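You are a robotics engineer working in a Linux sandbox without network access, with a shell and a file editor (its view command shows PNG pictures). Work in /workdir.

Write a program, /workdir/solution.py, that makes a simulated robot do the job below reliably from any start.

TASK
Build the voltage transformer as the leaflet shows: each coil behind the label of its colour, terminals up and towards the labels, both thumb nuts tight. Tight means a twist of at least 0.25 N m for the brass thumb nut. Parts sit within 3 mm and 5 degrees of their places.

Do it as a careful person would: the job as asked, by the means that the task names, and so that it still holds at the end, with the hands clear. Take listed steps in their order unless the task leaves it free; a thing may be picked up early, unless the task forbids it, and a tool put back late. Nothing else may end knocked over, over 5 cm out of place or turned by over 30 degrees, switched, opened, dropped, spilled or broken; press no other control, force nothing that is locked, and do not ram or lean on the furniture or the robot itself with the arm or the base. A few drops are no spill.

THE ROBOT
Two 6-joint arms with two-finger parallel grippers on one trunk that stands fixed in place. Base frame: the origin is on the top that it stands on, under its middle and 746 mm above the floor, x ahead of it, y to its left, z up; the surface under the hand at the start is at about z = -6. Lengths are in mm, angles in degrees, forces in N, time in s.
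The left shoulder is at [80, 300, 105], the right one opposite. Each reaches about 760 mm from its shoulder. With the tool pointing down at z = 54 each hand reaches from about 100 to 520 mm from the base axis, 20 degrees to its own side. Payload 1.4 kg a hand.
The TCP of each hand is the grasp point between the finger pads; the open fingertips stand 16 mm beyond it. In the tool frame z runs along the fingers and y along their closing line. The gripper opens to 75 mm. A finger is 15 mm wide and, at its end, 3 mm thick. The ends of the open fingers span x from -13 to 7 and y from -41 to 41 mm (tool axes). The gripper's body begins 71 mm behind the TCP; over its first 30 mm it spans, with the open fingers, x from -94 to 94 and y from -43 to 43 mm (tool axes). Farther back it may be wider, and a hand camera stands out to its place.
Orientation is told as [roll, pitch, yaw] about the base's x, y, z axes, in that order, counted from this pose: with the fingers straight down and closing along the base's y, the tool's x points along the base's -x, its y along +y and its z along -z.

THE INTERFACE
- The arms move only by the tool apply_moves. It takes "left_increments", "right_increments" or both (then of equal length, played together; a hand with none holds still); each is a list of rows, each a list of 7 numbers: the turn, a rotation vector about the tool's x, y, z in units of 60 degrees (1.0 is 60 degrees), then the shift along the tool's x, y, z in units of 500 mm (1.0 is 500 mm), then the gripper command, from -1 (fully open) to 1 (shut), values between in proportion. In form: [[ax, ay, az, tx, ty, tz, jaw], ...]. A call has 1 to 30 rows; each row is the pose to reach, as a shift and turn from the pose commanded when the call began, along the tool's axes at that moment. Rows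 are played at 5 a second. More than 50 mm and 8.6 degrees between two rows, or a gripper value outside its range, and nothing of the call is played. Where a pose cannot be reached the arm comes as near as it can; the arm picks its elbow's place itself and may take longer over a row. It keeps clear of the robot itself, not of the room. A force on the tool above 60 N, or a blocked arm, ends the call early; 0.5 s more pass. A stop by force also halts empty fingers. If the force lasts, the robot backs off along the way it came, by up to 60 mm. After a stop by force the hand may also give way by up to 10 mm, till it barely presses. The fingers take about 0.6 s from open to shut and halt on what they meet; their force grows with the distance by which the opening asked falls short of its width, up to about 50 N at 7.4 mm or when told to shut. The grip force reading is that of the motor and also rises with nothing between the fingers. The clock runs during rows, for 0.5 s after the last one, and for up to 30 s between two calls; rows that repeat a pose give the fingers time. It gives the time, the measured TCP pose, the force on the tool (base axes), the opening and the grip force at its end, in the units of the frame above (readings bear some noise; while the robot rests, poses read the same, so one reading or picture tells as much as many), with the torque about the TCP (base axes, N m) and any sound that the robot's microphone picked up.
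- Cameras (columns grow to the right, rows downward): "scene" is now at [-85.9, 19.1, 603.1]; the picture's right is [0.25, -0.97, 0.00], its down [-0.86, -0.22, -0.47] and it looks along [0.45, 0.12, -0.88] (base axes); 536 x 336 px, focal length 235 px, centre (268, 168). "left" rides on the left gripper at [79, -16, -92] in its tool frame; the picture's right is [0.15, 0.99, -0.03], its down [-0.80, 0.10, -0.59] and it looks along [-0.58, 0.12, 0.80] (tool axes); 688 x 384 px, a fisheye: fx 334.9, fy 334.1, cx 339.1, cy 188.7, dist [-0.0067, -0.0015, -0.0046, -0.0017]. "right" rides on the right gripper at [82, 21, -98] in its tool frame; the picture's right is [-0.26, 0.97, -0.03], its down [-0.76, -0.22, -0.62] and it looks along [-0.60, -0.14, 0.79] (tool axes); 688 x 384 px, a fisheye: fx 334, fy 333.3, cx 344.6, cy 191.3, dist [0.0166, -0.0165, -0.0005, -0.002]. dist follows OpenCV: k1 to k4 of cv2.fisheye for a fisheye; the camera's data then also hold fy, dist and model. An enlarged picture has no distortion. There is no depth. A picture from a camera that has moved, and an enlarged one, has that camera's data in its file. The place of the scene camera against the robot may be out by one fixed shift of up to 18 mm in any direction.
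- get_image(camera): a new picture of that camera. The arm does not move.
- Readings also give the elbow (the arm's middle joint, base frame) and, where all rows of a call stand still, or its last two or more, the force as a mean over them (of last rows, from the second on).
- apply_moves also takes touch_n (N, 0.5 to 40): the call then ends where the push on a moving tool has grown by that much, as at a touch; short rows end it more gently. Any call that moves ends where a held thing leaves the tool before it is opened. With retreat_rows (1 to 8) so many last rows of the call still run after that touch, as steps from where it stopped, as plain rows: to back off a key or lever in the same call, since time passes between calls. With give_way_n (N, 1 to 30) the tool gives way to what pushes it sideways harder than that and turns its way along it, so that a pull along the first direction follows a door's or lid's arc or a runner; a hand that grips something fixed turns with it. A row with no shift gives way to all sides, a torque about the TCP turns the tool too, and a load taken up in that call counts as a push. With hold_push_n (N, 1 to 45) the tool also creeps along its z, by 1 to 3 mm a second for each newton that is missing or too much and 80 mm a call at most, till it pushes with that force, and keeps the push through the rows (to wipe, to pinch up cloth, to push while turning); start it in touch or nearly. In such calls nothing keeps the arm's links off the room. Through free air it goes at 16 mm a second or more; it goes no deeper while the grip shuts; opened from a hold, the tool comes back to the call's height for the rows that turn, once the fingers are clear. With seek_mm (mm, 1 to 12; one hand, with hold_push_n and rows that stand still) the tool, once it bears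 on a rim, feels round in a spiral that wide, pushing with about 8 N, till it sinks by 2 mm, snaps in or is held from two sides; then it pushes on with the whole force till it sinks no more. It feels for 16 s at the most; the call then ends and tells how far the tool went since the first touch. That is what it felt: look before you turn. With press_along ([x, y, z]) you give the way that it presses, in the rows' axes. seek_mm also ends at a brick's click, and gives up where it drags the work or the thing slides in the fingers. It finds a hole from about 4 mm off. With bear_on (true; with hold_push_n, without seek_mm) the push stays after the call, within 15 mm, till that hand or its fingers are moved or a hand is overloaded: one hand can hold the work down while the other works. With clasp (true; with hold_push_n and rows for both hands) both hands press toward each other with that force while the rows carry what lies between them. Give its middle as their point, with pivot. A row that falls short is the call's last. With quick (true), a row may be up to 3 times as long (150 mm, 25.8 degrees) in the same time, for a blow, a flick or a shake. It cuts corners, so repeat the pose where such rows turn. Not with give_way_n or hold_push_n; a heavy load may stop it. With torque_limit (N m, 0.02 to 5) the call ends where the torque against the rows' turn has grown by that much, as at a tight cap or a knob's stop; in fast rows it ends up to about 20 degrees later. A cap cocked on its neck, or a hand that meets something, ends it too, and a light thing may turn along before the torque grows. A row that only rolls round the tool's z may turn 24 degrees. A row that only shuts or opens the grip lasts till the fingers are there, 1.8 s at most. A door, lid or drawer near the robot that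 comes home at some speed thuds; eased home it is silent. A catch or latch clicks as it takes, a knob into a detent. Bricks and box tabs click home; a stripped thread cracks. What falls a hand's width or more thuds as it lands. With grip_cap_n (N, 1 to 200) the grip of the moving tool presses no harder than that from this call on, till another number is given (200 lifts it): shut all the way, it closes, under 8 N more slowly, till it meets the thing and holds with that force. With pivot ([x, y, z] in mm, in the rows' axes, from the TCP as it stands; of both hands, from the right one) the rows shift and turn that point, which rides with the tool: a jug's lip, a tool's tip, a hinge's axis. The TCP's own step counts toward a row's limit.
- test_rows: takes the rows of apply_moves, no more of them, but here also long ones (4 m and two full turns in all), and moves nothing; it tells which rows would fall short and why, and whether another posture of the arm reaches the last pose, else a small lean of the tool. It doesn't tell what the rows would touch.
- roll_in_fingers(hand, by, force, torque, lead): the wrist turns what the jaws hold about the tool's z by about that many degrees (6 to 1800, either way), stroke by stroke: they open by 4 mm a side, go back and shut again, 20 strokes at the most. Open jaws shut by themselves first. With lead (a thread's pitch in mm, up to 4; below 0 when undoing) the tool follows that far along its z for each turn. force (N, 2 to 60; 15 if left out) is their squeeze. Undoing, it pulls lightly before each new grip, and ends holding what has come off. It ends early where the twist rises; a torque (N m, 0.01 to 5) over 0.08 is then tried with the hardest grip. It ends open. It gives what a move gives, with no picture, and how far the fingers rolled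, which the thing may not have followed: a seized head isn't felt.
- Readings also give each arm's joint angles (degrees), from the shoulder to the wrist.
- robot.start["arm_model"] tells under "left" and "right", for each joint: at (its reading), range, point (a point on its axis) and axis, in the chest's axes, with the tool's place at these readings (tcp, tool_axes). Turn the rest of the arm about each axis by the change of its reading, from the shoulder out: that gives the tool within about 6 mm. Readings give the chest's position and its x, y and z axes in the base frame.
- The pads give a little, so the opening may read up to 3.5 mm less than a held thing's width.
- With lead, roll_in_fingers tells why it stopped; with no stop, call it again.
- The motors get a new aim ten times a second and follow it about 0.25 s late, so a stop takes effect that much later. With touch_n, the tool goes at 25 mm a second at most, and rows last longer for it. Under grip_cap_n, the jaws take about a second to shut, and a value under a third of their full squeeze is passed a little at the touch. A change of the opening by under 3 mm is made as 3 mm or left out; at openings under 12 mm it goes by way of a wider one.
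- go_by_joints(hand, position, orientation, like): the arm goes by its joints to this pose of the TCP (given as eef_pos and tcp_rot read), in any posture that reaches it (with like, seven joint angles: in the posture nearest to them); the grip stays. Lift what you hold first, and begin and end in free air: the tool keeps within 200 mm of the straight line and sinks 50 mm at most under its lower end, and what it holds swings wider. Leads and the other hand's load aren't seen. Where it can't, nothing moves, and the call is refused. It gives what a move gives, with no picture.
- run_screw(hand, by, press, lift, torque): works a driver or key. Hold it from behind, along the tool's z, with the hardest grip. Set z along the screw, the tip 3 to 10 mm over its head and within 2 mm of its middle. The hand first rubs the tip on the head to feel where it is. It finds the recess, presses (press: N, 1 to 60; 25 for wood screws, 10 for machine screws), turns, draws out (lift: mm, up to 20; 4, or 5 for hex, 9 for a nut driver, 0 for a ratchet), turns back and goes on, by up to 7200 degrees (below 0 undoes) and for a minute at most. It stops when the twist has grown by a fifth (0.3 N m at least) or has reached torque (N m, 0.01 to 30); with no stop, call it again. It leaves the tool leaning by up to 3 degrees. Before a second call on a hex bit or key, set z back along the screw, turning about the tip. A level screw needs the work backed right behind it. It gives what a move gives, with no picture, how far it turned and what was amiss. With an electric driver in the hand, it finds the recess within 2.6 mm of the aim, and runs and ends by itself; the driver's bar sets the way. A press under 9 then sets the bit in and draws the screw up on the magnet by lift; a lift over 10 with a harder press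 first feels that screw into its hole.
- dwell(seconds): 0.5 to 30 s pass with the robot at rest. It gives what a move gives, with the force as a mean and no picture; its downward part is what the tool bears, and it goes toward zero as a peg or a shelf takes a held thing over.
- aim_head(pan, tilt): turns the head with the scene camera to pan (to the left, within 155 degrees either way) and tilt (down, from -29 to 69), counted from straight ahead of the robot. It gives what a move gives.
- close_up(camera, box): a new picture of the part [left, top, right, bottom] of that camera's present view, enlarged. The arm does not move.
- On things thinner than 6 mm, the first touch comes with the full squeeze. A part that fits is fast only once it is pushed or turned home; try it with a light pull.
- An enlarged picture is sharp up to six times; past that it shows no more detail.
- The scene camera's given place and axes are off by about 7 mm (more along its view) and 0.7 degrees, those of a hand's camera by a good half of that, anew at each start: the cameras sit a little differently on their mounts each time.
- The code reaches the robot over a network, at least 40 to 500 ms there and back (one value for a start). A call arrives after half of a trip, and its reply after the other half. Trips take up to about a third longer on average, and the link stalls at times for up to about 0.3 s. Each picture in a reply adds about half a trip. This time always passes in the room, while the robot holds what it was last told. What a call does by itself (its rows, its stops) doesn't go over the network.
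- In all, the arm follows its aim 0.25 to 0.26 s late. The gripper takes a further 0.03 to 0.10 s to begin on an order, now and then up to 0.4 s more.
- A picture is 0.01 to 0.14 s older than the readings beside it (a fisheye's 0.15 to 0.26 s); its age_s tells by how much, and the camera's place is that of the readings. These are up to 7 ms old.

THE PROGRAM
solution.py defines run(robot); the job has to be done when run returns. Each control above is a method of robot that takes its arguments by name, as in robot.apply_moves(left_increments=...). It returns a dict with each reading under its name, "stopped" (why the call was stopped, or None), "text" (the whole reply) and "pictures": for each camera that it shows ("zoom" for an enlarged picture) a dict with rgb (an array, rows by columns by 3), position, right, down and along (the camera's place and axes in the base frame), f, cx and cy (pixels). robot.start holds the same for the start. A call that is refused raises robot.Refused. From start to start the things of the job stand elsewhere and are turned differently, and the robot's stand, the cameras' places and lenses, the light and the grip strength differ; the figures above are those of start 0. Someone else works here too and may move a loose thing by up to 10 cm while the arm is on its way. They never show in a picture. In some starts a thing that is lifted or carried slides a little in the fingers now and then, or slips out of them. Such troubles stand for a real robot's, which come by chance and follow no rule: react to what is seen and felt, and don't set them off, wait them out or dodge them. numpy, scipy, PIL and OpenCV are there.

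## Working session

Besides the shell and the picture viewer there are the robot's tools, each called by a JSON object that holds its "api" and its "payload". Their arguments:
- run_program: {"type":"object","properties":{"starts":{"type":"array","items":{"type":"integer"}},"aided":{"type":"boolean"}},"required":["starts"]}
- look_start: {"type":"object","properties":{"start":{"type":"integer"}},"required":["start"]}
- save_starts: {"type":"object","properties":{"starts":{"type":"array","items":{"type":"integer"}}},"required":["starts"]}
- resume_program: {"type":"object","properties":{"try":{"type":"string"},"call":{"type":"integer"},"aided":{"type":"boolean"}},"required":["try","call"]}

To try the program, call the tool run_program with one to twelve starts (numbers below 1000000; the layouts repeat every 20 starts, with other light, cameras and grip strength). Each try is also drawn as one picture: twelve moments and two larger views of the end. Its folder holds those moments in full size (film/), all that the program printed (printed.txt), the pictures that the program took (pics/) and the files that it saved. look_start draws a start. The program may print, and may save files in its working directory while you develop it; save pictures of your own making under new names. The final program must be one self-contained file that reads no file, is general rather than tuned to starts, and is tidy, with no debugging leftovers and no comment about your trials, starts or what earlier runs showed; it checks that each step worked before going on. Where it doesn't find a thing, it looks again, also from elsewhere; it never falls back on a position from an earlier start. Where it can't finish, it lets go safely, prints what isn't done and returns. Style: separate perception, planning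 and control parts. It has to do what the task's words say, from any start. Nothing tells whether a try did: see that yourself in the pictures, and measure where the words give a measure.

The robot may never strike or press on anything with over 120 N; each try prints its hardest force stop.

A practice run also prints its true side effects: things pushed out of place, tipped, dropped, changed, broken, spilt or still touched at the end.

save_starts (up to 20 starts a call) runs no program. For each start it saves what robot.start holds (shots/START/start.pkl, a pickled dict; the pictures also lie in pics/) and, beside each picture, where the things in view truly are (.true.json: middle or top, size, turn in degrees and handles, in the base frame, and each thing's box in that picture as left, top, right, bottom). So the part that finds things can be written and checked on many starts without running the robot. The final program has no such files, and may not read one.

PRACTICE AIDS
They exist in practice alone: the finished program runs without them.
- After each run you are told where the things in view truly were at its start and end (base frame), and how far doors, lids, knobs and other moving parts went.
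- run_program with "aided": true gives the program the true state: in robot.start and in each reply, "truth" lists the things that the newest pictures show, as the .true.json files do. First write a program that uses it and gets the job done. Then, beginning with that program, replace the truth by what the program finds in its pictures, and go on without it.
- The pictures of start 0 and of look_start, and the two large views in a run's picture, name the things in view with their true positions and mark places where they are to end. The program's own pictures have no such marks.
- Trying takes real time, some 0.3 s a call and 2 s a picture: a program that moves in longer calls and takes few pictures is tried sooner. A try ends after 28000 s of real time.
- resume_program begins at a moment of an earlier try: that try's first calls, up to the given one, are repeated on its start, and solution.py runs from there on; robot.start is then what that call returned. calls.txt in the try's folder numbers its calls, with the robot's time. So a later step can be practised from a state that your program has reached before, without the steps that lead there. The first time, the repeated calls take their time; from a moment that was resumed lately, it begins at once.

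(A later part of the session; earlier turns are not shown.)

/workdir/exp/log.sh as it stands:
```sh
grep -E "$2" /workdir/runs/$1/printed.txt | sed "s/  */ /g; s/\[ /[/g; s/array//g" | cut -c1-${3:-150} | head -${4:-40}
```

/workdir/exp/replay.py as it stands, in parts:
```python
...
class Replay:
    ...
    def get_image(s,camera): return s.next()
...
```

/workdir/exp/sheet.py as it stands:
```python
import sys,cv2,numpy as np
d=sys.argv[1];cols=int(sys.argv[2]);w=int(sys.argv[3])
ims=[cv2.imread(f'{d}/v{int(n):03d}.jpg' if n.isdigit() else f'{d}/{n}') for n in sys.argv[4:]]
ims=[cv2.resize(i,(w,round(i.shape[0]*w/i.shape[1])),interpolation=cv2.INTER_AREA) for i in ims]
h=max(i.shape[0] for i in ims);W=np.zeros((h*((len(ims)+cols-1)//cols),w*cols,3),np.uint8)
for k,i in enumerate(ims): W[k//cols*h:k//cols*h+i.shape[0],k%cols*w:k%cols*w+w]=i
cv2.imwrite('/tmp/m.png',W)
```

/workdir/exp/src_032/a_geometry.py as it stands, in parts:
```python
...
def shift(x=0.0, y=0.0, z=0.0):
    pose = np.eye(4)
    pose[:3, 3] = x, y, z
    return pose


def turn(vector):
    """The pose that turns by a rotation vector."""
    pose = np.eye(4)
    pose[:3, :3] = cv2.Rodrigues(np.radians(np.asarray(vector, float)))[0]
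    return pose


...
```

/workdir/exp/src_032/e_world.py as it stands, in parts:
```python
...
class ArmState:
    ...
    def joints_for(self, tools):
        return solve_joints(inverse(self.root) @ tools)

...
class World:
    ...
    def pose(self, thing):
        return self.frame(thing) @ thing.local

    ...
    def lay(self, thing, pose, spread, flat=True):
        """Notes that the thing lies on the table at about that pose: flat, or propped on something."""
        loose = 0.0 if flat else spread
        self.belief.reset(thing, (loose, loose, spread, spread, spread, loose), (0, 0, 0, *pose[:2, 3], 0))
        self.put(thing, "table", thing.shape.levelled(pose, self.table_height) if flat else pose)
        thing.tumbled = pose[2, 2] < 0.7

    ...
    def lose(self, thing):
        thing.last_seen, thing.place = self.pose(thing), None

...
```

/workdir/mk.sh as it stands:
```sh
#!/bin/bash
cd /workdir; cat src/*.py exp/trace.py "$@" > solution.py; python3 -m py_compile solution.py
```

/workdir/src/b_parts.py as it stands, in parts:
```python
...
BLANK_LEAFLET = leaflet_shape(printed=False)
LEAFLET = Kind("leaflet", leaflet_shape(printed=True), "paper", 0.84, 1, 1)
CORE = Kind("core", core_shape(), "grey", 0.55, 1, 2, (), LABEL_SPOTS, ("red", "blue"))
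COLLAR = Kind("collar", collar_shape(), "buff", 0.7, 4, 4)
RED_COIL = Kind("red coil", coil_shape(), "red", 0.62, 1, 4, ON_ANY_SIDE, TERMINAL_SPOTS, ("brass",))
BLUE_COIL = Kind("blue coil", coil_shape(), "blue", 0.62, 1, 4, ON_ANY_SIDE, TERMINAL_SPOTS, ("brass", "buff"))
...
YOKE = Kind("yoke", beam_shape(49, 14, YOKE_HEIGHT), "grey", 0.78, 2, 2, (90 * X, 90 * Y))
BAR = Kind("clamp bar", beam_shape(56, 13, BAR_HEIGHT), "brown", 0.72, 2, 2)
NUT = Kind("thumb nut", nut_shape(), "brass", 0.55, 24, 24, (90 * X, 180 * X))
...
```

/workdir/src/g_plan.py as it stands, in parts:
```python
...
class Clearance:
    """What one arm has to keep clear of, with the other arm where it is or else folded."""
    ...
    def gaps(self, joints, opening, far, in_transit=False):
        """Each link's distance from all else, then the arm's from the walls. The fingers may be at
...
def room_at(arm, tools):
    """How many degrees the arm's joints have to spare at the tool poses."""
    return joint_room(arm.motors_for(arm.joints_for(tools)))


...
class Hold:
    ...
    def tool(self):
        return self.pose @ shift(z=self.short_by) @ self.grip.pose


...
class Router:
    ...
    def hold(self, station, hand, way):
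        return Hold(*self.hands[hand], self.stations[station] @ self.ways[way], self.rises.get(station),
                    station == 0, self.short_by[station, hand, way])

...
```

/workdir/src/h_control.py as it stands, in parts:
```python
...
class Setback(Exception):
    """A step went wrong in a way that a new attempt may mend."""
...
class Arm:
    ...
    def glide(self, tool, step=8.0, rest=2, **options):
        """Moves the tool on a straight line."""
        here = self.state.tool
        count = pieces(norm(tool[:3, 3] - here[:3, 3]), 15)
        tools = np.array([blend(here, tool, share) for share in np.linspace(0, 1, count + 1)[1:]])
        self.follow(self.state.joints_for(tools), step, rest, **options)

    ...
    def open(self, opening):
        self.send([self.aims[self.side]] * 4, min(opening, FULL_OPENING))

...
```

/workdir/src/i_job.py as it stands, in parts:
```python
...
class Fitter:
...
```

```bash
cd /workdir && sed -i 's/"paper", 0.84, 1, 1/"paper", 0.8, 1, 1/' src/b_parts.py; for f in $(grep -l "SLIP" runs/*/printed.txt); do echo "== $f"; grep -E "route|width|SLIP|left the tool|lies|travel lag" $f | grep -B4 -A3 SLIP | grep -v "^--" | sed "s/  */ /g; s/\[ /[/g; s/array//g" | cut -c1-110 | grep -v "Setback\|width"; done; grep -c "isn't where" runs/0[23]*/printed.txt | grep -v ":0"
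```

```text
== runs/020_start0/printed.txt
567s route thumb nut 1.4 10 [('left', ([302., 43.]), 24, 1.4, 0)]
1093s route thumb nut 1.6 218 [('left', ([49., -104.]), 18, 0.2, 0), ('left', ([247., 86.]), 18, 1.5, 0)]
1110s SLIP thumb nut [50.44 -103.41 24.66]
1119s lies thumb nut False [3.55 4.18 0. -0.09 0.07 5.32] [0.07 -0.06 1. ]
1126s lies thumb nut True [0.56 0.4 0. -0.03 0.04 2.31] [0.01 -0.01 1. ]
1127s route thumb nut 1.8 196 [('right', ([48., -107.]), 24, 0.2, 0), ('right', ([247., 86.]), 24, 1.6, 0)]
== runs/020_start31/printed.txt
159s route collar 1.2 2 [('left', ([208., 86.]), 42, 1.2, 12)]
230s route red coil 1.2 18 [('left', ([338., 150.]), 18, 0.4, 0), ('left', ([205., 16.]), 18, 0.8, 0)]
247s SLIP red coil [344.69 152.83 40.41]
259s lies red coil True [0.02 -0.11 -0. 0.06 0.01 0.61] [-0. -0. 1.]
267s lies red coil True [-0.01 -0.21 0. 0.11 -0.01 -0.67] [-0. 0. 1.]
267s route red coil 0.5 5 [('right', ([334., 140.]), 24, 0.2, 0), ('right', ([205., 16.]), 24, 0.3, 0)]
== runs/020_start7/printed.txt
325s route blue coil 0.8 19 [('left', ([380., 40.]), 12, 0.1, 0), ('right', ([380., 40.]), 30, 0.3, 0), ('righ
340s route blue coil 0.7 3 [('right', ([379., 41.]), 30, 0.3, 0), ('right', ([155., 126.]), 30, 0.4, 0)]
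357s SLIP blue coil [366.19 36.42 37.49]
369s lies blue coil True [0.11 -0.1 -0. 0.06 0.06 -1.58] [-0. -0. 1.]
377s lies blue coil True [-0.02 -0.26 -0. 0.15 -0.01 -0.41] [-0. 0. 1.]
377s route blue coil 2.0 7 [('right', ([366., 29.]), 30, 1.6, 0), ('right', ([155., 126.]), 30, 0.4, 0)]
== runs/024_start18/printed.txt
346s route blue coil 0.3 1 [('left', ([262., 213.]), 24, 0.3, 0)]
424s route yoke 0.9 9 [('left', ([366., 489.]), 18, 0.1, 0), ('left', ([297., 215.]), 18, 0.8, 0)]
NOTE 295 stopped in row 9 (left hand): the held thing left the tool; the commanded pose is now the measured on
442s SLIP yoke [366.47 483.1 40.99]
453s lies yoke True [0.64 0.2 -0. -0.04 0.14 0.9 ] [0. -0.01 1. ]
461s lies yoke True [0.04 0.1 -0. -0.02 0.01 0.21] [0. -0. 1.]
461s route yoke 2.1 12 [('left', ([368., 484.]), 30, 1.3, 0), ('left', ([297., 215.]), 30, 0.8, 0)]
== runs/032_start5/printed.txt
777s travel lag [-0.1 2.48 -1.92]
779s travel lag [-0.71 0.12 -0.71]
NOTE 589 stopped in row 5 (right hand): the held thing left the tool; the commanded pose is now the measured o
787s SLIP thumb nut [112.29 69.51 26.97]
790s travel lag [-1.19 -2.5 -2.89]
795s lies thumb nut False [-2.41 5.26 -0. 0.16 0.07 8.21] [0.09 0.04 0.99]
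798s travel lag [-0.9 -0.32 1.08]
== runs/032_start9/printed.txt
313s travel lag [2.13 1.58 -0.11]
315s travel lag [2.49 1.93 -0.77]
NOTE 271 stopped in row 7 (right hand): the held thing left the tool; the commanded pose is now the measured o
328s SLIP red coil [152.83 -87.06 40.9 ]
330s travel lag [-0.7 0.85 -0.86]
339s lies red coil True [-0.31 0.02 0. -0.01 -0.16 1.35] [0. 0.01 1. ]
343s travel lag [-1.95 -1.29 1.08]
== runs/035_start40/printed.txt
426s travel lag [1.7 0.31 0.85]
437s route blue coil 0.2 1 [('left', ([244., 87.]), 24, 0.2, 0, 0)]
NOTE 363 stopped in row 7 (left hand): the held thing left the tool; the commanded pose is now the measured on
439s SLIP blue coil [382.21 256.28 112.64]
440s travel lag [0.97 0.79 -1.03]
447s lies blue coil True [-0.1 -0.09 0. 0.05 -0.05 0.39] [-0. 0. 1.]
451s travel lag [-0.13 0.02 0.27]
== runs/035_start48/printed.txt
338s travel lag [-1.98 -0.07 0.56]
340s travel lag [0.62 1.37 0.47]
NOTE 256 stopped in row 7 (right hand): the held thing left the tool; the commanded pose is now the measured o
350s SLIP blue coil [199.73 -113.56 46.97]
353s travel lag [1.81 -0.26 -2.18]
362s lies blue coil True [-0.02 -0.06 -0. 0.03 -0.01 0.9 ] [-0. 0. 1.]
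367s travel lag [1.09 -0.62 0.43]
runs/024_start12/printed.txt:12
runs/024_start13/printed.txt:10
runs/024_start14/printed.txt:1
runs/024_start18/printed.txt:1
runs/024_start3/printed.txt:1
runs/032_start12/printed.txt:2
runs/032_start14/printed.txt:1
runs/032_start16/printed.txt:1
runs/032_start19/printed.txt:1
runs/035_start40/printed.txt:1
```

```bash
cd /workdir && for r in 032_start14 032_start16 032_start19 035_start40; do echo "== $r"; grep -v "miss\|travel lag\|resync\|votes" runs/$r/printed.txt | grep -B4 -A4 "isn't where" | sed "s/  */ /g; s/\[ /[/g; s/array//g" | cut -c1-120; done
```

```text
== 032_start14
 [161] follow yoke scene sup 0.97 n 188 col 0.74 d [-0.17 0.07 -0.03 0.04 -0.24 -0.81]
359s route blue coil 4.0 5 [('left', ([450., 298.]), 30, 1.0, 0, 0), ('left', ([345., 28.]), 30, 3.0, 34, 0)]
 [162] follow blue coil left sup 0.99 n 201 col 0.59 d [0.12 -0.02 0.04 -0.87 1.32 0.79]
 [163] follow blue coil left sup 0.52 n 192 col 0.06 d [-0.04 0.27 -0. -0.93 0.75 0.81]
Setback in fitting the blue coil: the blue coil isn't where it was
 [164] follow core scene sup 0.74 n 1016 col 0.33 d [-0.04 -0.17 0. 0.55 -0.37 1.07]
 [165] follow thumb nut scene sup 0.60 n 106 col 0.96 d [-0.09 -0.21 -0. 0. 0.01 0.32]
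 [166] follow thumb nut scene sup 0.89 n 109 col 0.88 d [-0.34 0.59 0. 0.13 0.08 -0.46]
 [167] follow clamp bar scene sup 0.91 n 156 col 1.00 d [0.02 0.05 -0.02 -0.05 0.09 -0.19]
== 032_start16
 [154] follow yoke scene sup 0.98 n 161 col 0.83 d [-0.01 0.02 0. -0. -0.14 -0.73]
451s route blue coil 3.2 31 [('left', ([183., 163.]), 18, 0.5, 0, 0), ('left', ([399., 132.]), 18, 2.7, 0, 0)]
 [155] follow blue coil left sup 1.00 n 150 col 0.78 d [0.14 0.08 0.07 -0.36 0.74 0.09]
 [156] follow blue coil left sup 0.06 n 194 col 0.00 d [0.16 -0.05 0.07 0.48 0.67 0.88]
Setback in fitting the blue coil: the blue coil isn't where it was
 [157] follow core scene sup 0.82 n 893 col 0.40 d [0.06 0.02 -0.01 -0.04 -0.01 0.56]
 [158] follow red coil scene sup 0.82 n 248 col 0.74 d [-0.13 0.02 -0.04 0.08 0.3 -0.15]
 [159] follow thumb nut scene sup 0.83 n 109 col 0.89 d [-0.31 0.48 -0. -0.01 -0.18 -0.45]
 [160] follow thumb nut scene sup 0.84 n 83 col 0.91 d [0.04 -0.16 -0. 0.04 -0.02 0.1 ]
== 032_start19
 [64] follow yoke scene sup 0.99 n 169 col 0.71 d [-0.74 0.01 -0.09 -0.43 -0.3 -0.34]
117s route collar 4.0 32 [('left', ([448., 414.]), 6, 0.1, 0, 0), ('left', ([170., 172.]), 6, 3.9, 35, 0)]
 [65] follow collar left sup 0.98 n 166 col 0.70 d [-0.18 0.1 -0.16 -0.27 -0.42 0.25]
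 [66] follow collar left sup 0.05 n 166 col 0.00 d [0.11 -0.02 0.23 -0.01 3.05 -0.11]
Setback in fitting the collar: the collar isn't where it was
 [67] follow core scene sup 0.85 n 799 col 0.73 d [0.01 0.03 0.01 0.14 -0.18 0.46]
 [68] follow red coil scene sup 0.98 n 254 col 0.87 d [0.1 -0.28 0.11 -0.14 -0.05 -0.55]
 [69] follow blue coil scene sup 0.80 n 218 col 0.80 d [-0.01 0.02 -0.04 -0.11 -0.35 -0.17]
 [70] follow thumb nut scene sup 0.74 n 108 col 0.97 d [-0.16 -0.19 -0. -0.04 0.01 0.08]
== 035_start40
 [99] follow yoke scene sup 0.98 n 188 col 0.71 d [-0.59 -0.03 -0.02 0.07 0.11 -0.21]
222s route collar 2.1 29 [('left', ([566., 331.]), 42, 0.6, 0, 0), ('left', ([244., 88.]), 42, 1.5, 12, 0)]
 [100] follow collar left sup 1.00 n 131 col 0.76 d [-0.06 0.1 0.01 -0.34 -0.44 0.2 ]
 [101] follow collar left sup 0.29 n 166 col 0.00 d [0.05 0.02 -0.23 0.17 1.4 -0.24]
Setback in fitting the collar: the collar isn't where it was
 [102] follow core scene sup 0.86 n 811 col 0.77 d [0.06 -0.04 0.04 0.18 0.23 1.13]
 [103] follow red coil scene sup 1.00 n 215 col 0.66 d [0.08 -0.02 0.01 -0.08 0.01 -0.21]
 [104] follow blue coil scene sup 0.90 n 272 col 0.77 d [0.21 -0.33 -0.07 0.46 0.26 -0.61]
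 [105] follow thumb nut scene sup 0.72 n 92 col 0.97 d [-0.13 -0.18 -0. -0.04 0.11 0.46]
```

```bash
cd /workdir && cat > exp/faults.py <<'E'

_PLANS={215:[('pick',RED_COIL,25,(0,-65,0)),('pick',NUT,15,(0,-70,0))],
 150:[('hover',COLLAR),('pick',YOKE,30,(55,0,0)),('core',BAR)],
 204:[('hover',RED_COIL),('hover',NUT)],
 206:[('hover',YOKE),('hover',BAR),('core',NUT)],
 296:[('pick',k,100,(8,-15,0)) for k in (COLLAR,RED_COIL,BLUE_COIL,YOKE,BAR,NUT,NUT)],
 180:[('pick',k,100,(-15,-20,0)) for k in (COLLAR,RED_COIL,BLUE_COIL,YOKE,BAR,NUT,NUT)],
 281:[('pick',BLUE_COIL,45,(55,0,0)),('pick',NUT,40,(70,0,0))]}
_plan=[]
def _due(when,kind):
    for f in _plan:
        if f[:2]==(when,kind): _plan.remove(f);print('FAULT',when,kind.name);return f
def _truth(s,part):
    print('TRUTH',[(t['centre'],t['yaw'],t['foot_top_z']) for t in s.robot.get_image(camera='scene')['truth'] if part.kind.name in t['name']])
def _drop(s,part):
    arm=s.arms[part.place];arm.open(75);_truth(s,part);s.world.lose(part);s.trying=[];raise Setback('dropped on purpose')
_pick,_over,_fit=Fitter.pick,Fitter.bring_over,Fitter.fit
def pick(s,part,hold):
    _pick(s,part,hold);f=_due('pick',part.kind)
    if f:
        arm=s.arms[hold.side];arm.glide(shift(z=f[2])@arm.state.tool)
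        T=[arm.state.tool@turn(k*np.array(f[3])) for k in (1,-1)]
        try: arm.glide(max(T,key=lambda t:min(room_at(arm.state,t),Clearance(s.world,arm.side).gaps(arm.state.joints_for(t),75,30,True)[1:].min())))
        except NoPath: print('FAULT no tilt')
        _drop(s,part)
def bring_over(s,part,seat):
    _over(s,part,seat)
    if _due('hover',part.kind): _drop(s,part)
def fit(s,part,seat):
    if _due('core',part.kind): s.world.lay(s.world.core,shift(40,30)@s.world.pose(s.world.core),1.)
    _fit(s,part,seat)
Fitter.pick,Fitter.bring_over,Fitter.fit=pick,bring_over,fit
_plain=_run
def _run(robot):
    _plan[:]=_PLANS.get(round(robot.start['truth'][0]['centre'][0]),[]);_plain(robot)
E
./mk.sh exp/faults.py
```

```text
(no output)
```

{"api": "run_program", "payload": {"starts": [6,7,11,4,18,1,20,56], "aided": true}}

```text
start 6: the program ran to its end; ended at 1527 s after 794 calls; force stops 0; side effects: none; picture: runs/039_start6/film.png
truly, at the start (base frame, mm): transformer core middle [215.0, 43.0, 70.0], turned 2.0 degrees; pressboard collar middle [170.0, 185.0, 0.0], turned 156.0 degrees; red coil middle [320.0, 159.0, 26.0], turned -118.0 degrees; pressboard collar middle [391.0, 38.0, 0.0], turned -158.0 degrees; blue coil middle [329.0, -185.0, 26.0], turned -91.0 degrees; iron yoke middle [418.0, 290.0, 8.0], turned 67.0 degrees; clamp bar middle [223.0, -265.0, 0.0], turned 122.0 degrees; brass thumb nut middle [222.0, 271.0, 2.0], turned 139.0 degrees; brass thumb nut middle [292.0, -375.0, 2.0], turned -21.0 degrees; transformer leaflet middle [607.0, 103.0, 128.0], turned -90.0 degrees
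truly, at the end (base frame, mm): transformer core middle [215.0, 43.0, 70.0], turned 2.0 degrees; pressboard collar middle [180.0, 42.0, 39.0], turned 92.0 degrees; red coil middle [180.0, 42.0, 74.0], turned 2.0 degrees; pressboard collar middle [249.0, 45.0, 39.0], turned -177.0 degrees; blue coil middle [250.0, 45.0, 74.0], turned 2.0 degrees; iron yoke middle [214.0, 44.0, 110.0], turned 2.0 degrees; clamp bar middle [215.0, 44.0, 128.0], turned -178.0 degrees; brass thumb nut middle [250.0, 45.0, 139.0], turned 57.0 degrees; brass thumb nut middle [180.0, 42.0, 139.0], turned -7.0 degrees
                                                                                                                                                                                                                                                                                                                                                                                                                                                                                                                                                                                                                                                                                                                                                                                                                                                                                                                                                                                                                                                                                                                                                                                                                                                                                                                                                                                                                                                                                                                                                                                                                                                                                                                                                                                                                                                                    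                                                                                                                                                                                                                                                                                                                                                                                                                                                                                                                                                                                                                                                                                                                              .

start 7: the program ran to its end; ended at 242 s after 241 calls; force stops 0; side effects: wv collar1 is still touched; picture: runs/039_start7/film.png
truly, at the start (base frame, mm): transformer core middle [150.0, 91.0, 71.0], turned 85.0 degrees; pressboard collar middle [342.0, 169.0, 1.0], turned -12.0 degrees; red coil middle [299.0, 268.0, 27.0], turned 174.0 degrees; pressboard collar middle [287.0, -270.0, 1.0], turned -47.0 degrees; blue coil middle [349.0, 60.0, 27.0], turned -75.0 degrees; iron yoke middle [320.0, 360.0, 9.0], turned -4.0 degrees; clamp bar middle [337.0, -90.0, 1.0], turned -82.0 degrees; brass thumb nut middle [277.0, 441.0, 3.0], turned 110.0 degrees; brass thumb nut middle [300.0, -203.0, 3.0], turned -67.0 degrees; transformer leaflet middle [553.0, 135.0, 129.0], turned -91.0 degrees
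truly, at the end (base frame, mm): transformer core middle [150.0, 91.0, 71.0], turned 85.0 degrees; pressboard collar middle [147.0, 55.0, 40.0], turned -5.0 degrees; red coil middle [299.0, 268.0, 27.0], turned 174.0 degrees; pressboard collar middle [265.0, -302.0, 358.0], turned -91.0 degrees; blue coil middle [349.0, 60.0, 27.0], turned -75.0 degrees; iron yoke middle [320.0, 360.0, 9.0], turned -4.0 degrees; clamp bar middle [337.0, -90.0, 1.0], turned -82.0 degrees; brass thumb nut middle [277.0, 441.0, 3.0], turned 110.0 degrees; brass thumb nut middle [300.0, -203.0, 3.0], turned -67.0 degrees; transformer leaflet middle [553.0, 135.0, 129.0], turned -91.0 degrees
                                                                                                                                                                                                                                                                                                                                                                                                                                                                                                                                                                                                                                                                                                                                                                                                                                                                                                                                                                                                                                                                                                                                                                                                                                                                                                                                                                                                                                                                                                                                                                                                                                                                                                                                                                                     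                                                                                                                                                                                                                                                                                                                                                                                                                                                                                                                                                                                                                                                                                                                                                                                                             .

start 11: the program ran to its end; ended at 1316 s after 704 calls; force stops 0; side effects: none; picture: runs/039_start11/film.png
truly, at the start (base frame, mm): transformer core middle [204.0, 51.0, 65.0], turned 87.0 degrees; pressboard collar middle [454.0, 409.0, -5.0], turned -152.0 degrees; red coil middle [336.0, 148.0, 21.0], turned 51.0 degrees; pressboard collar middle [153.0, -134.0, -5.0], turned -65.0 degrees; blue coil middle [371.0, -184.0, 21.0], turned -138.0 degrees; iron yoke middle [465.0, 133.0, 3.0], turned 60.0 degrees; clamp bar middle [229.0, -395.0, -5.0], turned 147.0 degrees; brass thumb nut middle [303.0, 284.0, -3.0], turned -5.0 degrees; brass thumb nut middle [371.0, -254.0, -3.0], turned -30.0 degrees; transformer leaflet middle [602.0, -15.0, 123.0], turned -94.0 degrees
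truly, at the end (base frame, mm): transformer core middle [204.0, 51.0, 65.0], turned 87.0 degrees; pressboard collar middle [203.0, 16.0, 34.0], turned -92.0 degrees; red coil middle [202.0, 17.0, 69.0], turned 87.0 degrees; pressboard collar middle [206.0, 86.0, 34.0], turned -3.0 degrees; blue coil middle [206.0, 85.0, 69.0], turned 87.0 degrees; iron yoke middle [204.0, 51.0, 105.0], turned -93.0 degrees; clamp bar middle [204.0, 50.0, 123.0], turned -93.0 degrees; brass thumb nut middle [202.0, 16.0, 134.0], turned -43.0 degrees; brass thumb nut middle [206.0, 86.0, 134.0], turned -32.0 degrees
                                                                                                                                                                                                                                                                                                                                                                                                                                                                                                                                                                                                                                                                                                                                                                                                                                                                                                                                                                                                                                                                                                                                                                                                                                                                                                                                                                                                                                                                                                                                                                                                                                                                                                                                                                                                                                                               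                                                                                                                                                                                                                                                                                                                                                                                                                                                                                                                                                                                                                                                                                                                                   .

start 4: the program ran to its end; ended at 513 s after 471 calls; force stops 0; side effects: wv bar is still touched; picture: runs/039_start4/film.png
truly, at the start (base frame, mm): transformer core middle [206.0, 213.0, 71.0], turned 74.0 degrees; pressboard collar middle [393.0, -173.0, 0.0], turned -73.0 degrees; red coil middle [390.0, 243.0, 27.0], turned 165.0 degrees; pressboard collar middle [267.0, -115.0, 0.0], turned 31.0 degrees; blue coil middle [454.0, -29.0, 27.0], turned -98.0 degrees; iron yoke middle [364.0, 94.0, 9.0], turned 44.0 degrees; clamp bar middle [141.0, -186.0, 0.0], turned -57.0 degrees; brass thumb nut middle [330.0, 486.0, 2.0], turned 75.0 degrees; brass thumb nut middle [422.0, 85.0, 2.0], turned 132.0 degrees; transformer leaflet middle [618.0, 54.0, 129.0], turned -100.0 degrees
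truly, at the end (base frame, mm): transformer core middle [206.0, 213.0, 71.0], turned 74.0 degrees; pressboard collar middle [196.0, 180.0, 39.0], turned -16.0 degrees; red coil middle [197.0, 180.0, 75.0], turned 74.0 degrees; pressboard collar middle [215.0, 247.0, 39.0], turned 74.0 degrees; blue coil middle [216.0, 247.0, 75.0], turned 74.0 degrees; iron yoke middle [206.0, 213.0, 111.0], turned 74.0 degrees; clamp bar middle [280.0, -299.0, 330.0], turned -178.0 degrees; brass thumb nut middle [330.0, 486.0, 2.0], turned 75.0 degrees; brass thumb nut middle [422.0, 85.0, 2.0], turned 132.0 degrees
                                                                                                                                                                                                                                                                                                                                                                                                                                                                                                                                                                                                                                                                                                                                                                                                                                                                                                                                                                                                                                                                                                                                                                                                                                                                                                                                                                                                                                                                                                                                                                                                                                                                                                                                                                                                                                                           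                                                                                                                                                                                                                                                                                                                                                                                                                                                                                                                                                                                                                                                                                                                                       .

start 18: the program ran to its end; ended at 1504 s after 910 calls; force stops 0; side effects: none; picture: runs/039_start18/film.png
truly, at the start (base frame, mm): transformer core middle [296.0, 215.0, 65.0], turned -177.0 degrees; pressboard collar middle [199.0, 354.0, -5.0], turned -34.0 degrees; red coil middle [291.0, 47.0, 21.0], turned -91.0 degrees; pressboard collar middle [379.0, -14.0, -5.0], turned 156.0 degrees; blue coil middle [455.0, 204.0, 21.0], turned -106.0 degrees; iron yoke middle [365.0, 488.0, 3.0], turned -83.0 degrees; clamp bar middle [199.0, -173.0, -5.0], turned -4.0 degrees; brass thumb nut middle [490.0, 376.0, -3.0], turned -38.0 degrees; brass thumb nut middle [291.0, -125.0, -3.0], turned 163.0 degrees; transformer leaflet middle [637.0, 232.0, 123.0], turned -99.0 degrees
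truly, at the end (base frame, mm): transformer core middle [296.0, 215.0, 65.0], turned -177.0 degrees; pressboard collar middle [261.0, 214.0, 34.0], turned -88.0 degrees; red coil middle [331.0, 216.0, 69.0], turned -177.0 degrees; pressboard collar middle [331.0, 216.0, 34.0], turned -178.0 degrees; blue coil middle [261.0, 213.0, 69.0], turned -178.0 degrees; iron yoke middle [296.0, 215.0, 105.0], turned -178.0 degrees; clamp bar middle [295.0, 215.0, 123.0], turned 2.0 degrees; brass thumb nut middle [261.0, 213.0, 134.0], turned -78.0 degrees; brass thumb nut middle [331.0, 216.0, 134.0], turned 24.0 degrees
                                                                                                                                                                                                                                                                                                                                                                                                                                                                                                                                                                                                                                                                                                                                                                                                                                                                                                                                                                                                                                                                                                                                                                                                                                                                                                                                                                                                                                                                                                                                                                                                                                                                                                                                                                                                                                                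                                                                                                                                                                                                                                                                                                                                                                                                                                                                                                                                                                                                                                                                                                                                                  .

start 1: the program ran to its end; ended at 1283 s after 1322 calls; force stops 3, the hardest at 87 N; side effects: wv nut0 is still touched; wv bar is still touched; picture: runs/039_start1/film.png
truly, at the start (base frame, mm): transformer core middle [180.0, -166.0, 67.0], turned 85.0 degrees; pressboard collar middle [283.0, 148.0, -4.0], turned -67.0 degrees; red coil middle [430.0, 58.0, 23.0], turned -110.0 degrees; pressboard collar middle [382.0, -49.0, -4.0], turned 175.0 degrees; blue coil middle [424.0, -181.0, 23.0], turned 110.0 degrees; iron yoke middle [91.0, -67.0, 5.0], turned 97.0 degrees; clamp bar middle [540.0, -415.0, -4.0], turned -34.0 degrees; brass thumb nut middle [413.0, 225.0, -2.0], turned -115.0 degrees; brass thumb nut middle [290.0, -372.0, -2.0], turned 41.0 degrees; transformer leaflet middle [590.0, -112.0, 124.0], turned -88.0 degrees
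truly, at the end (base frame, mm): transformer core middle [180.0, -166.0, 67.0], turned 85.0 degrees; pressboard collar middle [177.0, -201.0, 35.0], turned -5.0 degrees; red coil middle [177.0, -201.0, 71.0], turned 85.0 degrees; pressboard collar middle [183.0, -131.0, 35.0], turned 174.0 degrees; blue coil middle [183.0, -131.0, 71.0], turned 85.0 degrees; iron yoke middle [180.0, -165.0, 107.0], turned 85.0 degrees; clamp bar middle [180.0, -165.0, 125.0], turned 84.0 degrees; brass thumb nut middle [202.0, -134.0, 171.0], turned -119.0 degrees; brass thumb nut middle [290.0, -372.0, -2.0], turned 41.0 degrees; transformer leaflet middle [590.0, -112.0, 124.0], turned -88.0 degrees
                                                                                                                                                                                                                                                                                                                                                                                                                                                                                                                                                                                                                                                                                                                                                                                                                                                                                                                                                                                                                                                                                                                                                                                                                                                                                                                                                                                                                                                                                                                                                                                                                                                                                                                                                                       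                                                                                                                                                                                                                                                                                                                                                                                                                                                                                                                                                                                                                                                                                                                                                                                                                           .

start 20: the program ran to its end; ended at 140 s after 205 calls; force stops 0; side effects: wv collar1 is still touched; picture: runs/039_start20/film.png
truly, at the start (base frame, mm): transformer core middle [281.0, 62.0, 69.0], turned 142.0 degrees; pressboard collar middle [575.0, 327.0, -1.0], turned -91.0 degrees; red coil middle [143.0, -97.0, 25.0], turned -111.0 degrees; pressboard collar middle [87.0, 101.0, -1.0], turned -153.0 degrees; blue coil middle [454.0, 105.0, 25.0], turned -15.0 degrees; iron yoke middle [441.0, 237.0, 7.0], turned -80.0 degrees; clamp bar middle [-2.0, 163.0, -1.0], turned -172.0 degrees; brass thumb nut middle [330.0, 165.0, 1.0], turned 63.0 degrees; brass thumb nut middle [55.0, -106.0, 1.0], turned 36.0 degrees; transformer leaflet middle [483.0, -96.0, 127.0], turned -141.0 degrees
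truly, at the end (base frame, mm): transformer core middle [281.0, 62.0, 69.0], turned 142.0 degrees; pressboard collar middle [575.0, 327.0, -1.0], turned -91.0 degrees; red coil middle [143.0, -97.0, 25.0], turned -111.0 degrees; pressboard collar middle [297.0, 298.0, 356.0], turned 0.0 degrees; blue coil middle [454.0, 105.0, 25.0], turned -15.0 degrees; iron yoke middle [441.0, 237.0, 7.0], turned -80.0 degrees; clamp bar middle [-2.0, 163.0, -1.0], turned -172.0 degrees; brass thumb nut middle [330.0, 165.0, 1.0], turned 63.0 degrees; brass thumb nut middle [55.0, -106.0, 1.0], turned 36.0 degrees; transformer leaflet middle [483.0, -96.0, 127.0], turned -141.0 degrees
                                                                                                                                                                                                                                                                                                                                                                                                                                                                                                                                                                                                                                                                                                                                                                                                                                                                                                                                                                                                                                                                                                                                                                                                                                                                                                                                                                                                                                                                                                                                                                                                                                                                                                                                                                                   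                                                                                                                                                                                                                                                                                                                                                                                                                                                                                                                                                                                                                                                                                                                                                                                                               .

start 56: the program ran to its end; ended at 1456 s after 882 calls; force stops 0; side effects: none; picture: runs/039_start56/film.png
truly, at the start (base frame, mm): transformer core middle [398.0, 171.0, 65.0], turned -77.0 degrees; pressboard collar middle [253.0, 10.0, -5.0], turned 4.0 degrees; red coil middle [604.0, 186.0, 21.0], turned -30.0 degrees; pressboard collar middle [368.0, 3.0, -5.0], turned 111.0 degrees; blue coil middle [189.0, 165.0, 21.0], turned -116.0 degrees; iron yoke middle [-6.0, 158.0, 3.0], turned -30.0 degrees; clamp bar middle [448.0, -28.0, -5.0], turned -127.0 degrees; brass thumb nut middle [37.0, 75.0, -3.0], turned 6.0 degrees; brass thumb nut middle [778.0, 289.0, -3.0], turned 28.0 degrees; transformer leaflet middle [356.0, 406.0, 123.0], turned 13.0 degrees
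truly, at the end (base frame, mm): transformer core middle [398.0, 171.0, 65.0], turned -78.0 degrees; pressboard collar middle [390.0, 205.0, 34.0], turned 102.0 degrees; red coil middle [390.0, 206.0, 69.0], turned -77.0 degrees; pressboard collar middle [406.0, 137.0, 34.0], turned 102.0 degrees; blue coil middle [405.0, 137.0, 69.0], turned -78.0 degrees; iron yoke middle [399.0, 172.0, 105.0], turned -77.0 degrees; clamp bar middle [399.0, 171.0, 123.0], turned -77.0 degrees; brass thumb nut middle [391.0, 205.0, 134.0], turned -80.0 degrees; brass thumb nut middle [406.0, 137.0, 134.0], turned 6.0 degrees; transformer leaflet middle [356.0, 406.0, 123.0], turned 13.0 degrees
                                                                                                                                                                                                                                                                                                                                                                                                                                                                                                                                                                                                                                                                                                                                                                                                                                                                                                                                                                                                                                                                                                                                                                                                                                                                                                                                                                                                                                                                                                                                                                                                                                                                                                                                                                             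                                                                                                                                                                                                                                                                                                                                                                                                                                                                                                                                                                                                                                                                                                                                                                                                                     .
```

```bash
cd /workdir && for s in 7 4 20 1 6 11 18; do echo == $s; exp/log.sh 039_start$s "Setback|SLIP|NOTE|EXC|Stopped|built|FAULT|Error|clear:" 130 100 | sed 's/Setback in fitting//' | grep -v "on purpose" | uniq -c | head -24; done
```

```text
== 7
      1 FAULT hover collar
      1  the collar: it can't be seen how the collar sits in the fingers
     11  the collar: the collar has no way to its seat
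      1 Stopped, as fitting the collar failed. Not fitted: red coil, blue coil, collar, thumb nut, thumb nut, clamp bar, yoke.
      1 The right hand isn't clear: there is no place for the collar
== 4
      1  the collar: the collar isn't where it was
      1 NOTE 353 stopped in row 6 (right hand): the held thing left the tool; the commanded pose is now the measured one
      1 436s SLIP yoke [309.1 151.32 142.02]
      1  the yoke: the yoke slipped out of the fingers
      1 FAULT hover yoke
     12  the clamp bar: the clamp bar has no way to its seat
      1 Stopped, as fitting the clamp bar failed. Not fitted: thumb nut, thumb nut, clamp bar.
      1 The right hand isn't clear: there is no place for the clamp bar
== 20
      1  the collar: it can't be seen how the collar sits in the fingers
     11  the collar: the collar has no way to its seat
      1 Stopped, as fitting the collar failed. Not fitted: red coil, blue coil, collar, collar, thumb nut, thumb nut, clamp bar, yoke.
      1 The left hand isn't clear: there is no place for the collar
== 1
      1 FAULT pick collar
      1 NOTE 91 heard: thud
      1 FAULT pick blue coil
      1  the blue coil: that is out of the arm's reach
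      1 FAULT pick red coil
      1  the red coil: that is out of the arm's reach
      1 FAULT pick yoke
      1 FAULT pick clamp bar
      1 FAULT pick thumb nut
      1 NOTE 675 heard: thud
      1 FAULT pick thumb nut
      1 NOTE 707 heard: thud
      4  the thumb nut: the thumb nut doesn't go on
      1 NOTE 1298 stopped in row 4 (right hand): the force on the tool passed its limit at 87 N (the readings are from after the stop); th
      1  the thumb nut: stopped in row 4 (right hand): the force on the tool passed its limit at 87 N (the readings are 
      1 NOTE 1310 stopped in row 4 (right hand): the force on the tool passed its limit at 73 N (the readings are from after the stop); th
      1  the thumb nut: stopped in row 4 (right hand): the force on the tool passed its limit at 73 N (the readings are 
      1 NOTE 1322 stopped in row 3 (right hand): the force on the tool passed its limit at 87 N (the readings are from after the stop); th
      1  the thumb nut: stopped in row 3 (right hand): the force on the tool passed its limit at 87 N (the readings are 
      3  the thumb nut: the arm has no clear path
      1 Stopped, as fitting the thumb nut failed. Not fitted: thumb nut, thumb nut.
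      1 The right hand isn't clear: the arm has no clear path
== 6
      1  the collar: the collar isn't where it was
      1 FAULT pick red coil
      1 FAULT pick thumb nut
      1 NOTE 786 left hand out of reach, approached as far as the arm can: row 1 (row 1: the arm can't take that pose from this posture; s
      1 The transformer is built and both thumb nuts are tight.
== 11
      1 FAULT hover red coil
      1 FAULT hover thumb nut
      1 The transformer is built and both thumb nuts are tight.
== 18
      1  the collar: the collar isn't where it was
      1 FAULT pick collar
      1 NOTE 121 heard: thud
      1 FAULT pick red coil
      1 NOTE 260 heard: thud
      1 FAULT pick blue coil
      1  the blue coil: that is out of the arm's reach
      1 FAULT pick yoke
      1 FAULT pick clamp bar
      1  the clamp bar: that is out of the arm's reach
      1 FAULT pick thumb nut
      1 NOTE 544 heard: thud
      1  the thumb nut: the thumb nut isn't where it was
      1 FAULT pick thumb nut
      1 NOTE 609 heard: thud
      1 The transformer is built and both thumb nuts are tight.
```

```bash
cd /workdir && for s in 7 4 20; do echo == $s; grep -v "miss\|travel lag\|resync\|votes\|scene" runs/039_start$s/printed.txt | grep -m1 -B12 "no way" | sed "s/  */ /g; s/\[ /[/g; s/array//g" | cut -c1-200; done
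```

```text
== 7
187s lower [0.1 -0.06 0.11 0.45 -0.34 57.71] goal 57.8 lag [-0.54 -0.44 -0.55] [1.2, 3.6, 0.1]
 [74] follow core right sup 0.86 n 241 col 0.73 d [-0.12 -0.02 -0.14 -0.14 -0.23 -0.27]
 [75] inspect collar right sup 0.96 n 68 col 1.00 d [0.1 -0.03 0.26 -0.01 0.12 0.04]
190s lower [0.03 -0.12 0.3 0.08 -0.35 49.26] goal 49.7 lag [0.14 -0.1 0.79] [1.6, 4.1, 2.1]
 [76] follow core right sup 0.80 n 259 col 0.62 d [-0.01 -0.04 -0.05 0.32 -0.25 -0.21]
 [77] inspect collar right sup 1.00 n 52 col 1.00 d [0.43 0.14 -0.12 -0.63 -0.07 0.1 ]
194s lower [0.68 0.22 -0.03 -0.87 -0.25 41.53] goal 41.3 lag [-0.83 0.17 -0.09] [-2.9, -8.0, -2.3]
 [78] follow core right sup 0.80 n 262 col 0.59 d [-0.08 -0.02 0.07 -0.07 0.14 -0.56]
 [79] inspect collar right sup 1.00 n 25 col 1.00 d [-0.06 -0.05 -0.05 0.32 0.04 -0.1 ]
198s lower [0.21 -0.16 -0.15 0.68 -0.47 35.97] goal 33.5 lag [0.83 -0.53 -2.08] [0.5, 0.5, 3.3]
 [80] follow core right sup 0.78 n 256 col 0.53 d [-0.06 -0.07 0.02 0.16 0.2 0.18]
Setback in fitting the collar: it can't be seen how the collar sits in the fingers
Setback in fitting the collar: the collar has no way to its seat
== 4
511s guard right [18. -21. 61. -28. 40. 106.] right hand would fall short: row 12, 13, 14, 15, 16 (row 12: the arm would meet the robot's body; short by 10.0 mm and 3.0 degrees
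511s guard left [-81. 46. -27. -45. 9. 24.] left hand would fall short: row 13, 14, 15, 16 (row 13: the arm would meet the robot's body; short by 19.0 mm and 0.0 degrees; no 
512s guard left [-82. 41. -15. -56. 12. 23.] left hand would fall short: row 13, 14, 15, 16 (row 13: the arm would meet the robot's body; short by 22.0 mm and 0.0 degrees; no 
512s guard left [-80. 54. -42. -32. 7. 23.] left hand would fall short: row 13, 14, 15, 16 (row 13: the arm would meet the other arm; short by 25.0 mm and 0.0 degrees; no cle
513s guard right [81. -10. 51. -38. -4. 39.] right hand would fall short: row 13, 16 (row 13: the arm would meet the robot's body; short by 5.0 mm and 0.0 degrees; no clear po
514s guard right [77. -15. 53. -40. -0. 43.] right hand would fall short: row 13, 14, 15, 16 (row 13: the arm would meet the robot's body; short by 10.0 mm and 0.0 degrees; no
514s route clamp bar 4.2 451 [('right', ([133., -186.]), -12, 1.4, 0, 0), ('right', ([260., -180.]), -12, 0.6, 0, 0), ('right', ([260., -180.]), 42, 0.4, 0, 0), ('right', ([201., 213.]), 42, 1.8, 0, 0
 [223] follow clamp bar right sup 0.99 n 70 col 0.99 d [0.16 0.23 0.16 -0.39 0.53 -0.06]
 [224] follow clamp bar right sup 1.00 n 79 col 0.99 d [-0.02 0.67 0.01 -1.46 0.73 1.58]
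 [225] follow clamp bar right sup 1.00 n 79 col 0.97 d [0.11 0.42 -0.16 0.02 0.22 0.01]
527s width 25.2 53.3
 [226] inspect clamp bar right sup 1.00 n 56 col 0.97 d [-0.12 0.55 0.26 -0.93 0.08 1.52]
Setback in fitting the clamp bar: the clamp bar has no way to its seat
== 20
118s lower [0.16 0.03 0.12 -0.01 0.07 65.78] goal 65.1 lag [0.56 0.5 -0.92] [1.6, -1.2, 3.4]
 [47] follow core left sup 0.81 n 210 col 0.85 d [-0.02 0.15 0.03 0.46 0.01 0.53]
 [48] inspect collar left sup 0.99 n 95 col 0.96 d [-0.18 0.11 0.17 -0.01 0.03 0.01]
121s lower [-0.29 0.08 0.13 -0.14 -0.4 57.38] goal 59.6 lag [0.29 -0.4 1.73] [2.5, -2.7, 2.3]
 [49] follow core left sup 0.81 n 242 col 0.78 d [-0.18 0.06 0.09 0.35 -0.54 -0.16]
 [50] inspect collar left sup 1.00 n 65 col 1.00 d [0.04 -0.23 -0.17 0.06 -0.05 0.03]
125s lower [0.05 -0.17 -0.13 0.08 0.3 48.73] goal 49.4 lag [0.37 -0.15 0.86] [-0.2, 1.0, 2.1]
 [51] follow core left sup 0.78 n 259 col 0.68 d [0. 0.14 0.04 -0.05 0.44 0.2 ]
 [52] inspect collar left sup 0.96 n 52 col 1.00 d [-0.1 0.17 0.11 -0.19 -0. 0.02]
128s lower [-0.17 0.35 0.27 -0.14 0.11 39.5 ] goal 40.7 lag [0.07 0.25 1.03] [0.4, -0.2, 3.0]
 [53] follow core left sup 0.83 n 241 col 0.64 d [-0.09 0. -0.01 0.04 -0.03 -0.03]
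Setback in fitting the collar: it can't be seen how the collar sits in the fingers
Setback in fitting the collar: the collar has no way to its seat
```

```bash
cd /workdir && f=runs/039_start1/printed.txt; n=$(grep -n "FAULT pick thumb" $f | tail -1 | cut -d: -f1); tail -n +$n $f | grep -v "miss\|travel lag\|resync\|votes\|follow" | head -32 | sed "s/  */ /g; s/\[ /[/g; s/array//g" | cut -c1-150; echo ...;  grep -v "miss\|resync\|votes\|scene" $f | grep -m1 -B14 -A6 "passed its limit" | sed "s/  */ /g; s/\[ /[/g; s/array//g" | cut -c1-150
```

```text
FAULT pick thumb nut
NOTE 707 heard: thud
TRUTH [([481.0, 309.0, 4.0], 102.0, [-13.0, 21.0]), ([290.0, -372.0, -2.0], 41.0, [-8.0, 5.0])]
Setback in fitting the thumb nut: dropped on purpose
 [316] identify thumb nut scene sup 0.88 n 109 col 0.66 d [0. 0. 0. 0. 0. 0.]
797s lies thumb nut True [-0.49 -0. 1.77 -0.15 4.71 -0.04] [-0.03 1. -0.01]
 [318] identify thumb nut left sup 0.90 n 106 col 0.87 d [0. 0. 0. 0. 0. 0.]
802s lies thumb nut False [-0.47 0. 14.73 -0.41 1.53 -0.01] [-0.25 0.97 -0.01]
808s route thumb nut 2.6 499 [('left', ([473., 312.]), 78, 0.1, 0, 0), ('left', ([194., 97.]), 78, 0.1, 0, 0), ('left', ([194., 97.]), 72, 0.2, 0, 0),
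818s width 23.1 51.6
 [322] inspect thumb nut left sup 0.82 n 72 col 0.46 d [-1.74 -0.07 0. 0.08 -1.44 1.22]
829s route thumb nut 2.4 472 [('left', ([206., 103.]), 80, 0.1, 0, 0), ('left', ([206., 103.]), 72, 0.2, 0, 0), ('left', ([183., -126.]), 72, 2.2, 0, 
 [324] inspect thumb nut left sup 0.83 n 72 col 1.00 d [0.23 0.04 -0. 0.11 -0.63 0.67]
848s route thumb nut 2.3 260 [('left', ([206., 103.]), 72, 0.2, 0, 0), ('left', ([182., -126.]), 72, 2.2, 0, 0)]
858s width 23.1 51.8
 [329] inspect thumb nut left sup 0.87 n 71 col 0.70 d [-0.58 0.04 -0. -0.16 -0.25 -0.2 ]
863s route thumb nut 2.0 10 [('left', ([182., -126.]), 71, 2.0, 0, 0)]
 [330] inspect thumb nut left sup 0.86 n 71 col 0.96 d [-0.57 0.01 -0. 0.1 -1.23 0.37]
 [332] inspect thumb nut left sup 0.86 n 71 col 0.78 d [0.07 -0.14 0. 0.07 -0.3 0.13]
 [335] inspect thumb nut left sup 0.84 n 58 col 0.76 d [-0.62 -0.1 0. 0.13 -0.27 0.07]
879s lower [-0.59 0.15 -0.18 -0.67 -0.32 14.55] goal 16.4 lag [-0.23 -0.12 2.04] [0.4, 1.3, 2.4]
 [337] inspect thumb nut left sup 0.82 n 62 col 0.71 d [0.06 -0.09 -0. -0. -0.23 0.09]
882s lower [-0.13 0.08 -0.05 -0.44 -1.25 16.31] goal 15.0 lag [0.26 0.98 -1.43] [0.0, 2.4, -2.8]
 [339] inspect thumb nut left sup 0.86 n 59 col 0.75 d [0.18 0.04 -0. 0.03 -0.18 0.07]
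884s lower [0.2 0.25 -0.09 -0.87 -0.58 14.67] goal 15.0 lag [0.82 0.19 0.57] [1.7, -1.4, 1.9]
 [341] inspect thumb nut left sup 0.86 n 58 col 0.75 d [-0.03 -0.03 0. 0.05 -0.2 0.08]
887s lower [0.23 0.24 -0.01 -0.69 -0.72 14.41] goal 15.0 lag [0.12 0.51 0.16] [0.0, 0.3, -0.4]
 [343] inspect thumb nut left sup 0.86 n 58 col 0.77 d [-0.12 -0. 0. -0.03 0.24 -0.1 ]
889s lower [-0.27 0.07 -0.1 -0.58 -0.71 14.98] goal 15.0 lag [-0.33 0.57 -0.08] [1.4, -3.6, 1.5]
 [345] inspect thumb nut left sup 0.88 n 50 col 0.76 d [-0.29 0.06 0. -0.1 0.13 -0.08]
895s lower [-0.92 -0.36 -0.23 0.11 -0.97 12.6 ] goal 9.5 lag [0.45 1.07 -2.3 ] [1.0, -0.9, 4.3]
 [347] inspect thumb nut left sup 0.90 n 51 col 0.75 d [0.13 0.13 -0. -0.07 0.05 0. ]
...
1886s route thumb nut 2.6 144 [('right', ([266., 145.]), -60, 0.3, 0, 0), ('right', ([182., -126.]), -60, 2.4, 0, 0)]
1889s travel lag [-0.62 -1.75 -1.57]
1890s travel lag [-0.83 -0.58 -0.48]
 [813] follow thumb nut right sup 0.86 n 107 col 0.31 d [0.06 -0.22 0.07 0.93 -0.62 -1.79]
 [814] follow thumb nut right sup 0.89 n 105 col 0.27 d [-0.2 -0.1 0.02 -0.1 -0.58 0.23]
1896s width 23.4 52.2
 [815] inspect thumb nut right sup 0.95 n 60 col 0.92 d [-0.41 -0.04 -0. 0.05 1.45 -0.1 ]
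1900s route thumb nut 2.4 6 [('right', ([181., -126.]), -60, 2.4, 0, 0)]
1908s travel lag [-0.12 0.24 2.66]
 [816] inspect thumb nut right sup 0.92 n 60 col 0.31 d [-0.02 0.21 -0. -0.09 0.05 -0. ]
 [817] follow core right sup 0.78 n 269 col 0.42 d [-0.1 0.29 -0.02 -1.26 0.46 -1.44]
1912s travel lag [-15.41 1.74 -9.83]
 [818] inspect thumb nut right sup 0.93 n 60 col 0.29 d [-0.08 0.12 -0. -0.05 -0.08 -0.02]
 [819] follow core right sup 0.62 n 244 col 0.16 d [-0.31 -0.02 0.5 0.9 4.47 -2.19]
NOTE 1298 stopped in row 4 (right hand): the force on the tool passed its limit at 87 N (the readings are from after the stop); the commanded pose is 
Setback in fitting the thumb nut: stopped in row 4 (right hand): the force on the tool passed its limit at 87 N (the readings are from after the stop)
1924s travel lag [-2.03 0.74 7.56]
1926s route thumb nut 4.0 6 [('right', ([181., -126.]), -59, 4.0, 0, 0)]
1931s travel lag [0.21 0.61 1.69]
 [822] inspect thumb nut right sup 0.93 n 61 col 0.56 d [0.05 -0.01 0. -0.1 0.02 0.03]
 [823] follow core right sup 0.82 n 287 col 0.25 d [-0.11 0.09 -0.25 -0.69 -0.96 -0.57]
```

```bash
cd /workdir && python3 exp/sheet.py runs/039_start1 3 460 316 318 322 329 345 347 814 818 819; grep lower runs/039_start1/printed.txt | awk '$1+0>890' | head -42 | sed "s/  */ /g; s/\[ /[/g" | awk '{print $3,$4,$6,$7,$8,$10}' | paste - - -
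```

```text
[-0.92 -0.36 0.11 -0.97 12.6 goal	[-0.36 -0.17 0.56 -0.74 11.53] 9.1	[-0.52 -0.05 0.53 -1.08 11.05] 8.0
[-0.12 -0.04 0.53 -0.81 10.96] 7.6	[1.1 0.38 -1.59 1.77 19.13] 19.0	[0.6 0.1 -0.86 1.54 13.93] 15.0
[0.51 0.03 -0.74 1.25 14.35] 15.0	[0.1 -0.22 0.41 -1.25 16.29] 15.0	[0.14 -0.09 0.42 -1.16 16.04] 15.0
[-0.62 -0.2 0.57 0.54 13.32] 15.0	[-0.49 -0.02 0.57 -0.6 10.8 goal	[-0.99 -0.27 0.33 -0.17 10.66] 7.3
[-0.53 -0.08 0.57 -0.06 10.62] 7.2	[-0.13 0.14 0.6 -0.09 10.67] 7.1	[1.46 0.41 -0.11 0.37 19.41] 19.0
[0.43 0.32 -1.66 0.59 14.29] 15.0	[-0.45 0.11 0. 0.39 15.01] 15.0	[-0.94 -0.42 1.29 -1.8 13.47] 9.5
[-0.94 -0.44 1.25 -1.45 13.46] 9.5	[0.26 0.05 0.76 -0.03 13.57] 9.5	[-0.08 -0.14 0.32 -0.75 13.54] 9.5
[1.59 0.55 -1.52 2.34 18.48] 19.0	[0.31 0.04 0.03 1.38 15.42] 15.0	[0.09 0.09 0.51 0.96 13.42] 15.0
[-0.17 0.22 -0.13 0.62 10.98] 9.5	[-0.52 -0.21 -0.01 -0.41 10.68] 7.5	[-0.5 -0.23 -0.05 -0.06 10.55] 7.2
[-0.45 -0.12 -0.09 0.13 10.47] 7.0	[1.21 0.41 -0.74 0. 19.66] 19.0	[0.57 0.24 -2.31 0.01 13.62] 15.0
[-0.66 -0.55 -0.25 -1.67 12.83] 9.5	[-0.85 -0.48 0.18 -1.03 12.56] 9.3	[-0.03 0.23 0.12 -1.32 11.94] 9.1
[-0.01 0.19 0.06 -0.84 11.82] 8.4	[1.26 0.32 -0.75 1.52 19.78] 19.0	[0.39 0.42 0.55 2.17 14.8 goal
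[0.21 -0.06 1.93 0.41 14.43] 15.0	[-0.1 0.03 0.96 0.27 15.12] 15.0	[0.19 -0.07 -0.75 -0.11 14.31] 15.0
[-0.85 -0.5 -0.05 -0.82 13.42] 9.5	[-0.68 -0.45 0.37 -1.35 13.35] 9.5	[-0.67 -0.4 0.18 -1. 13.32] 9.5
```

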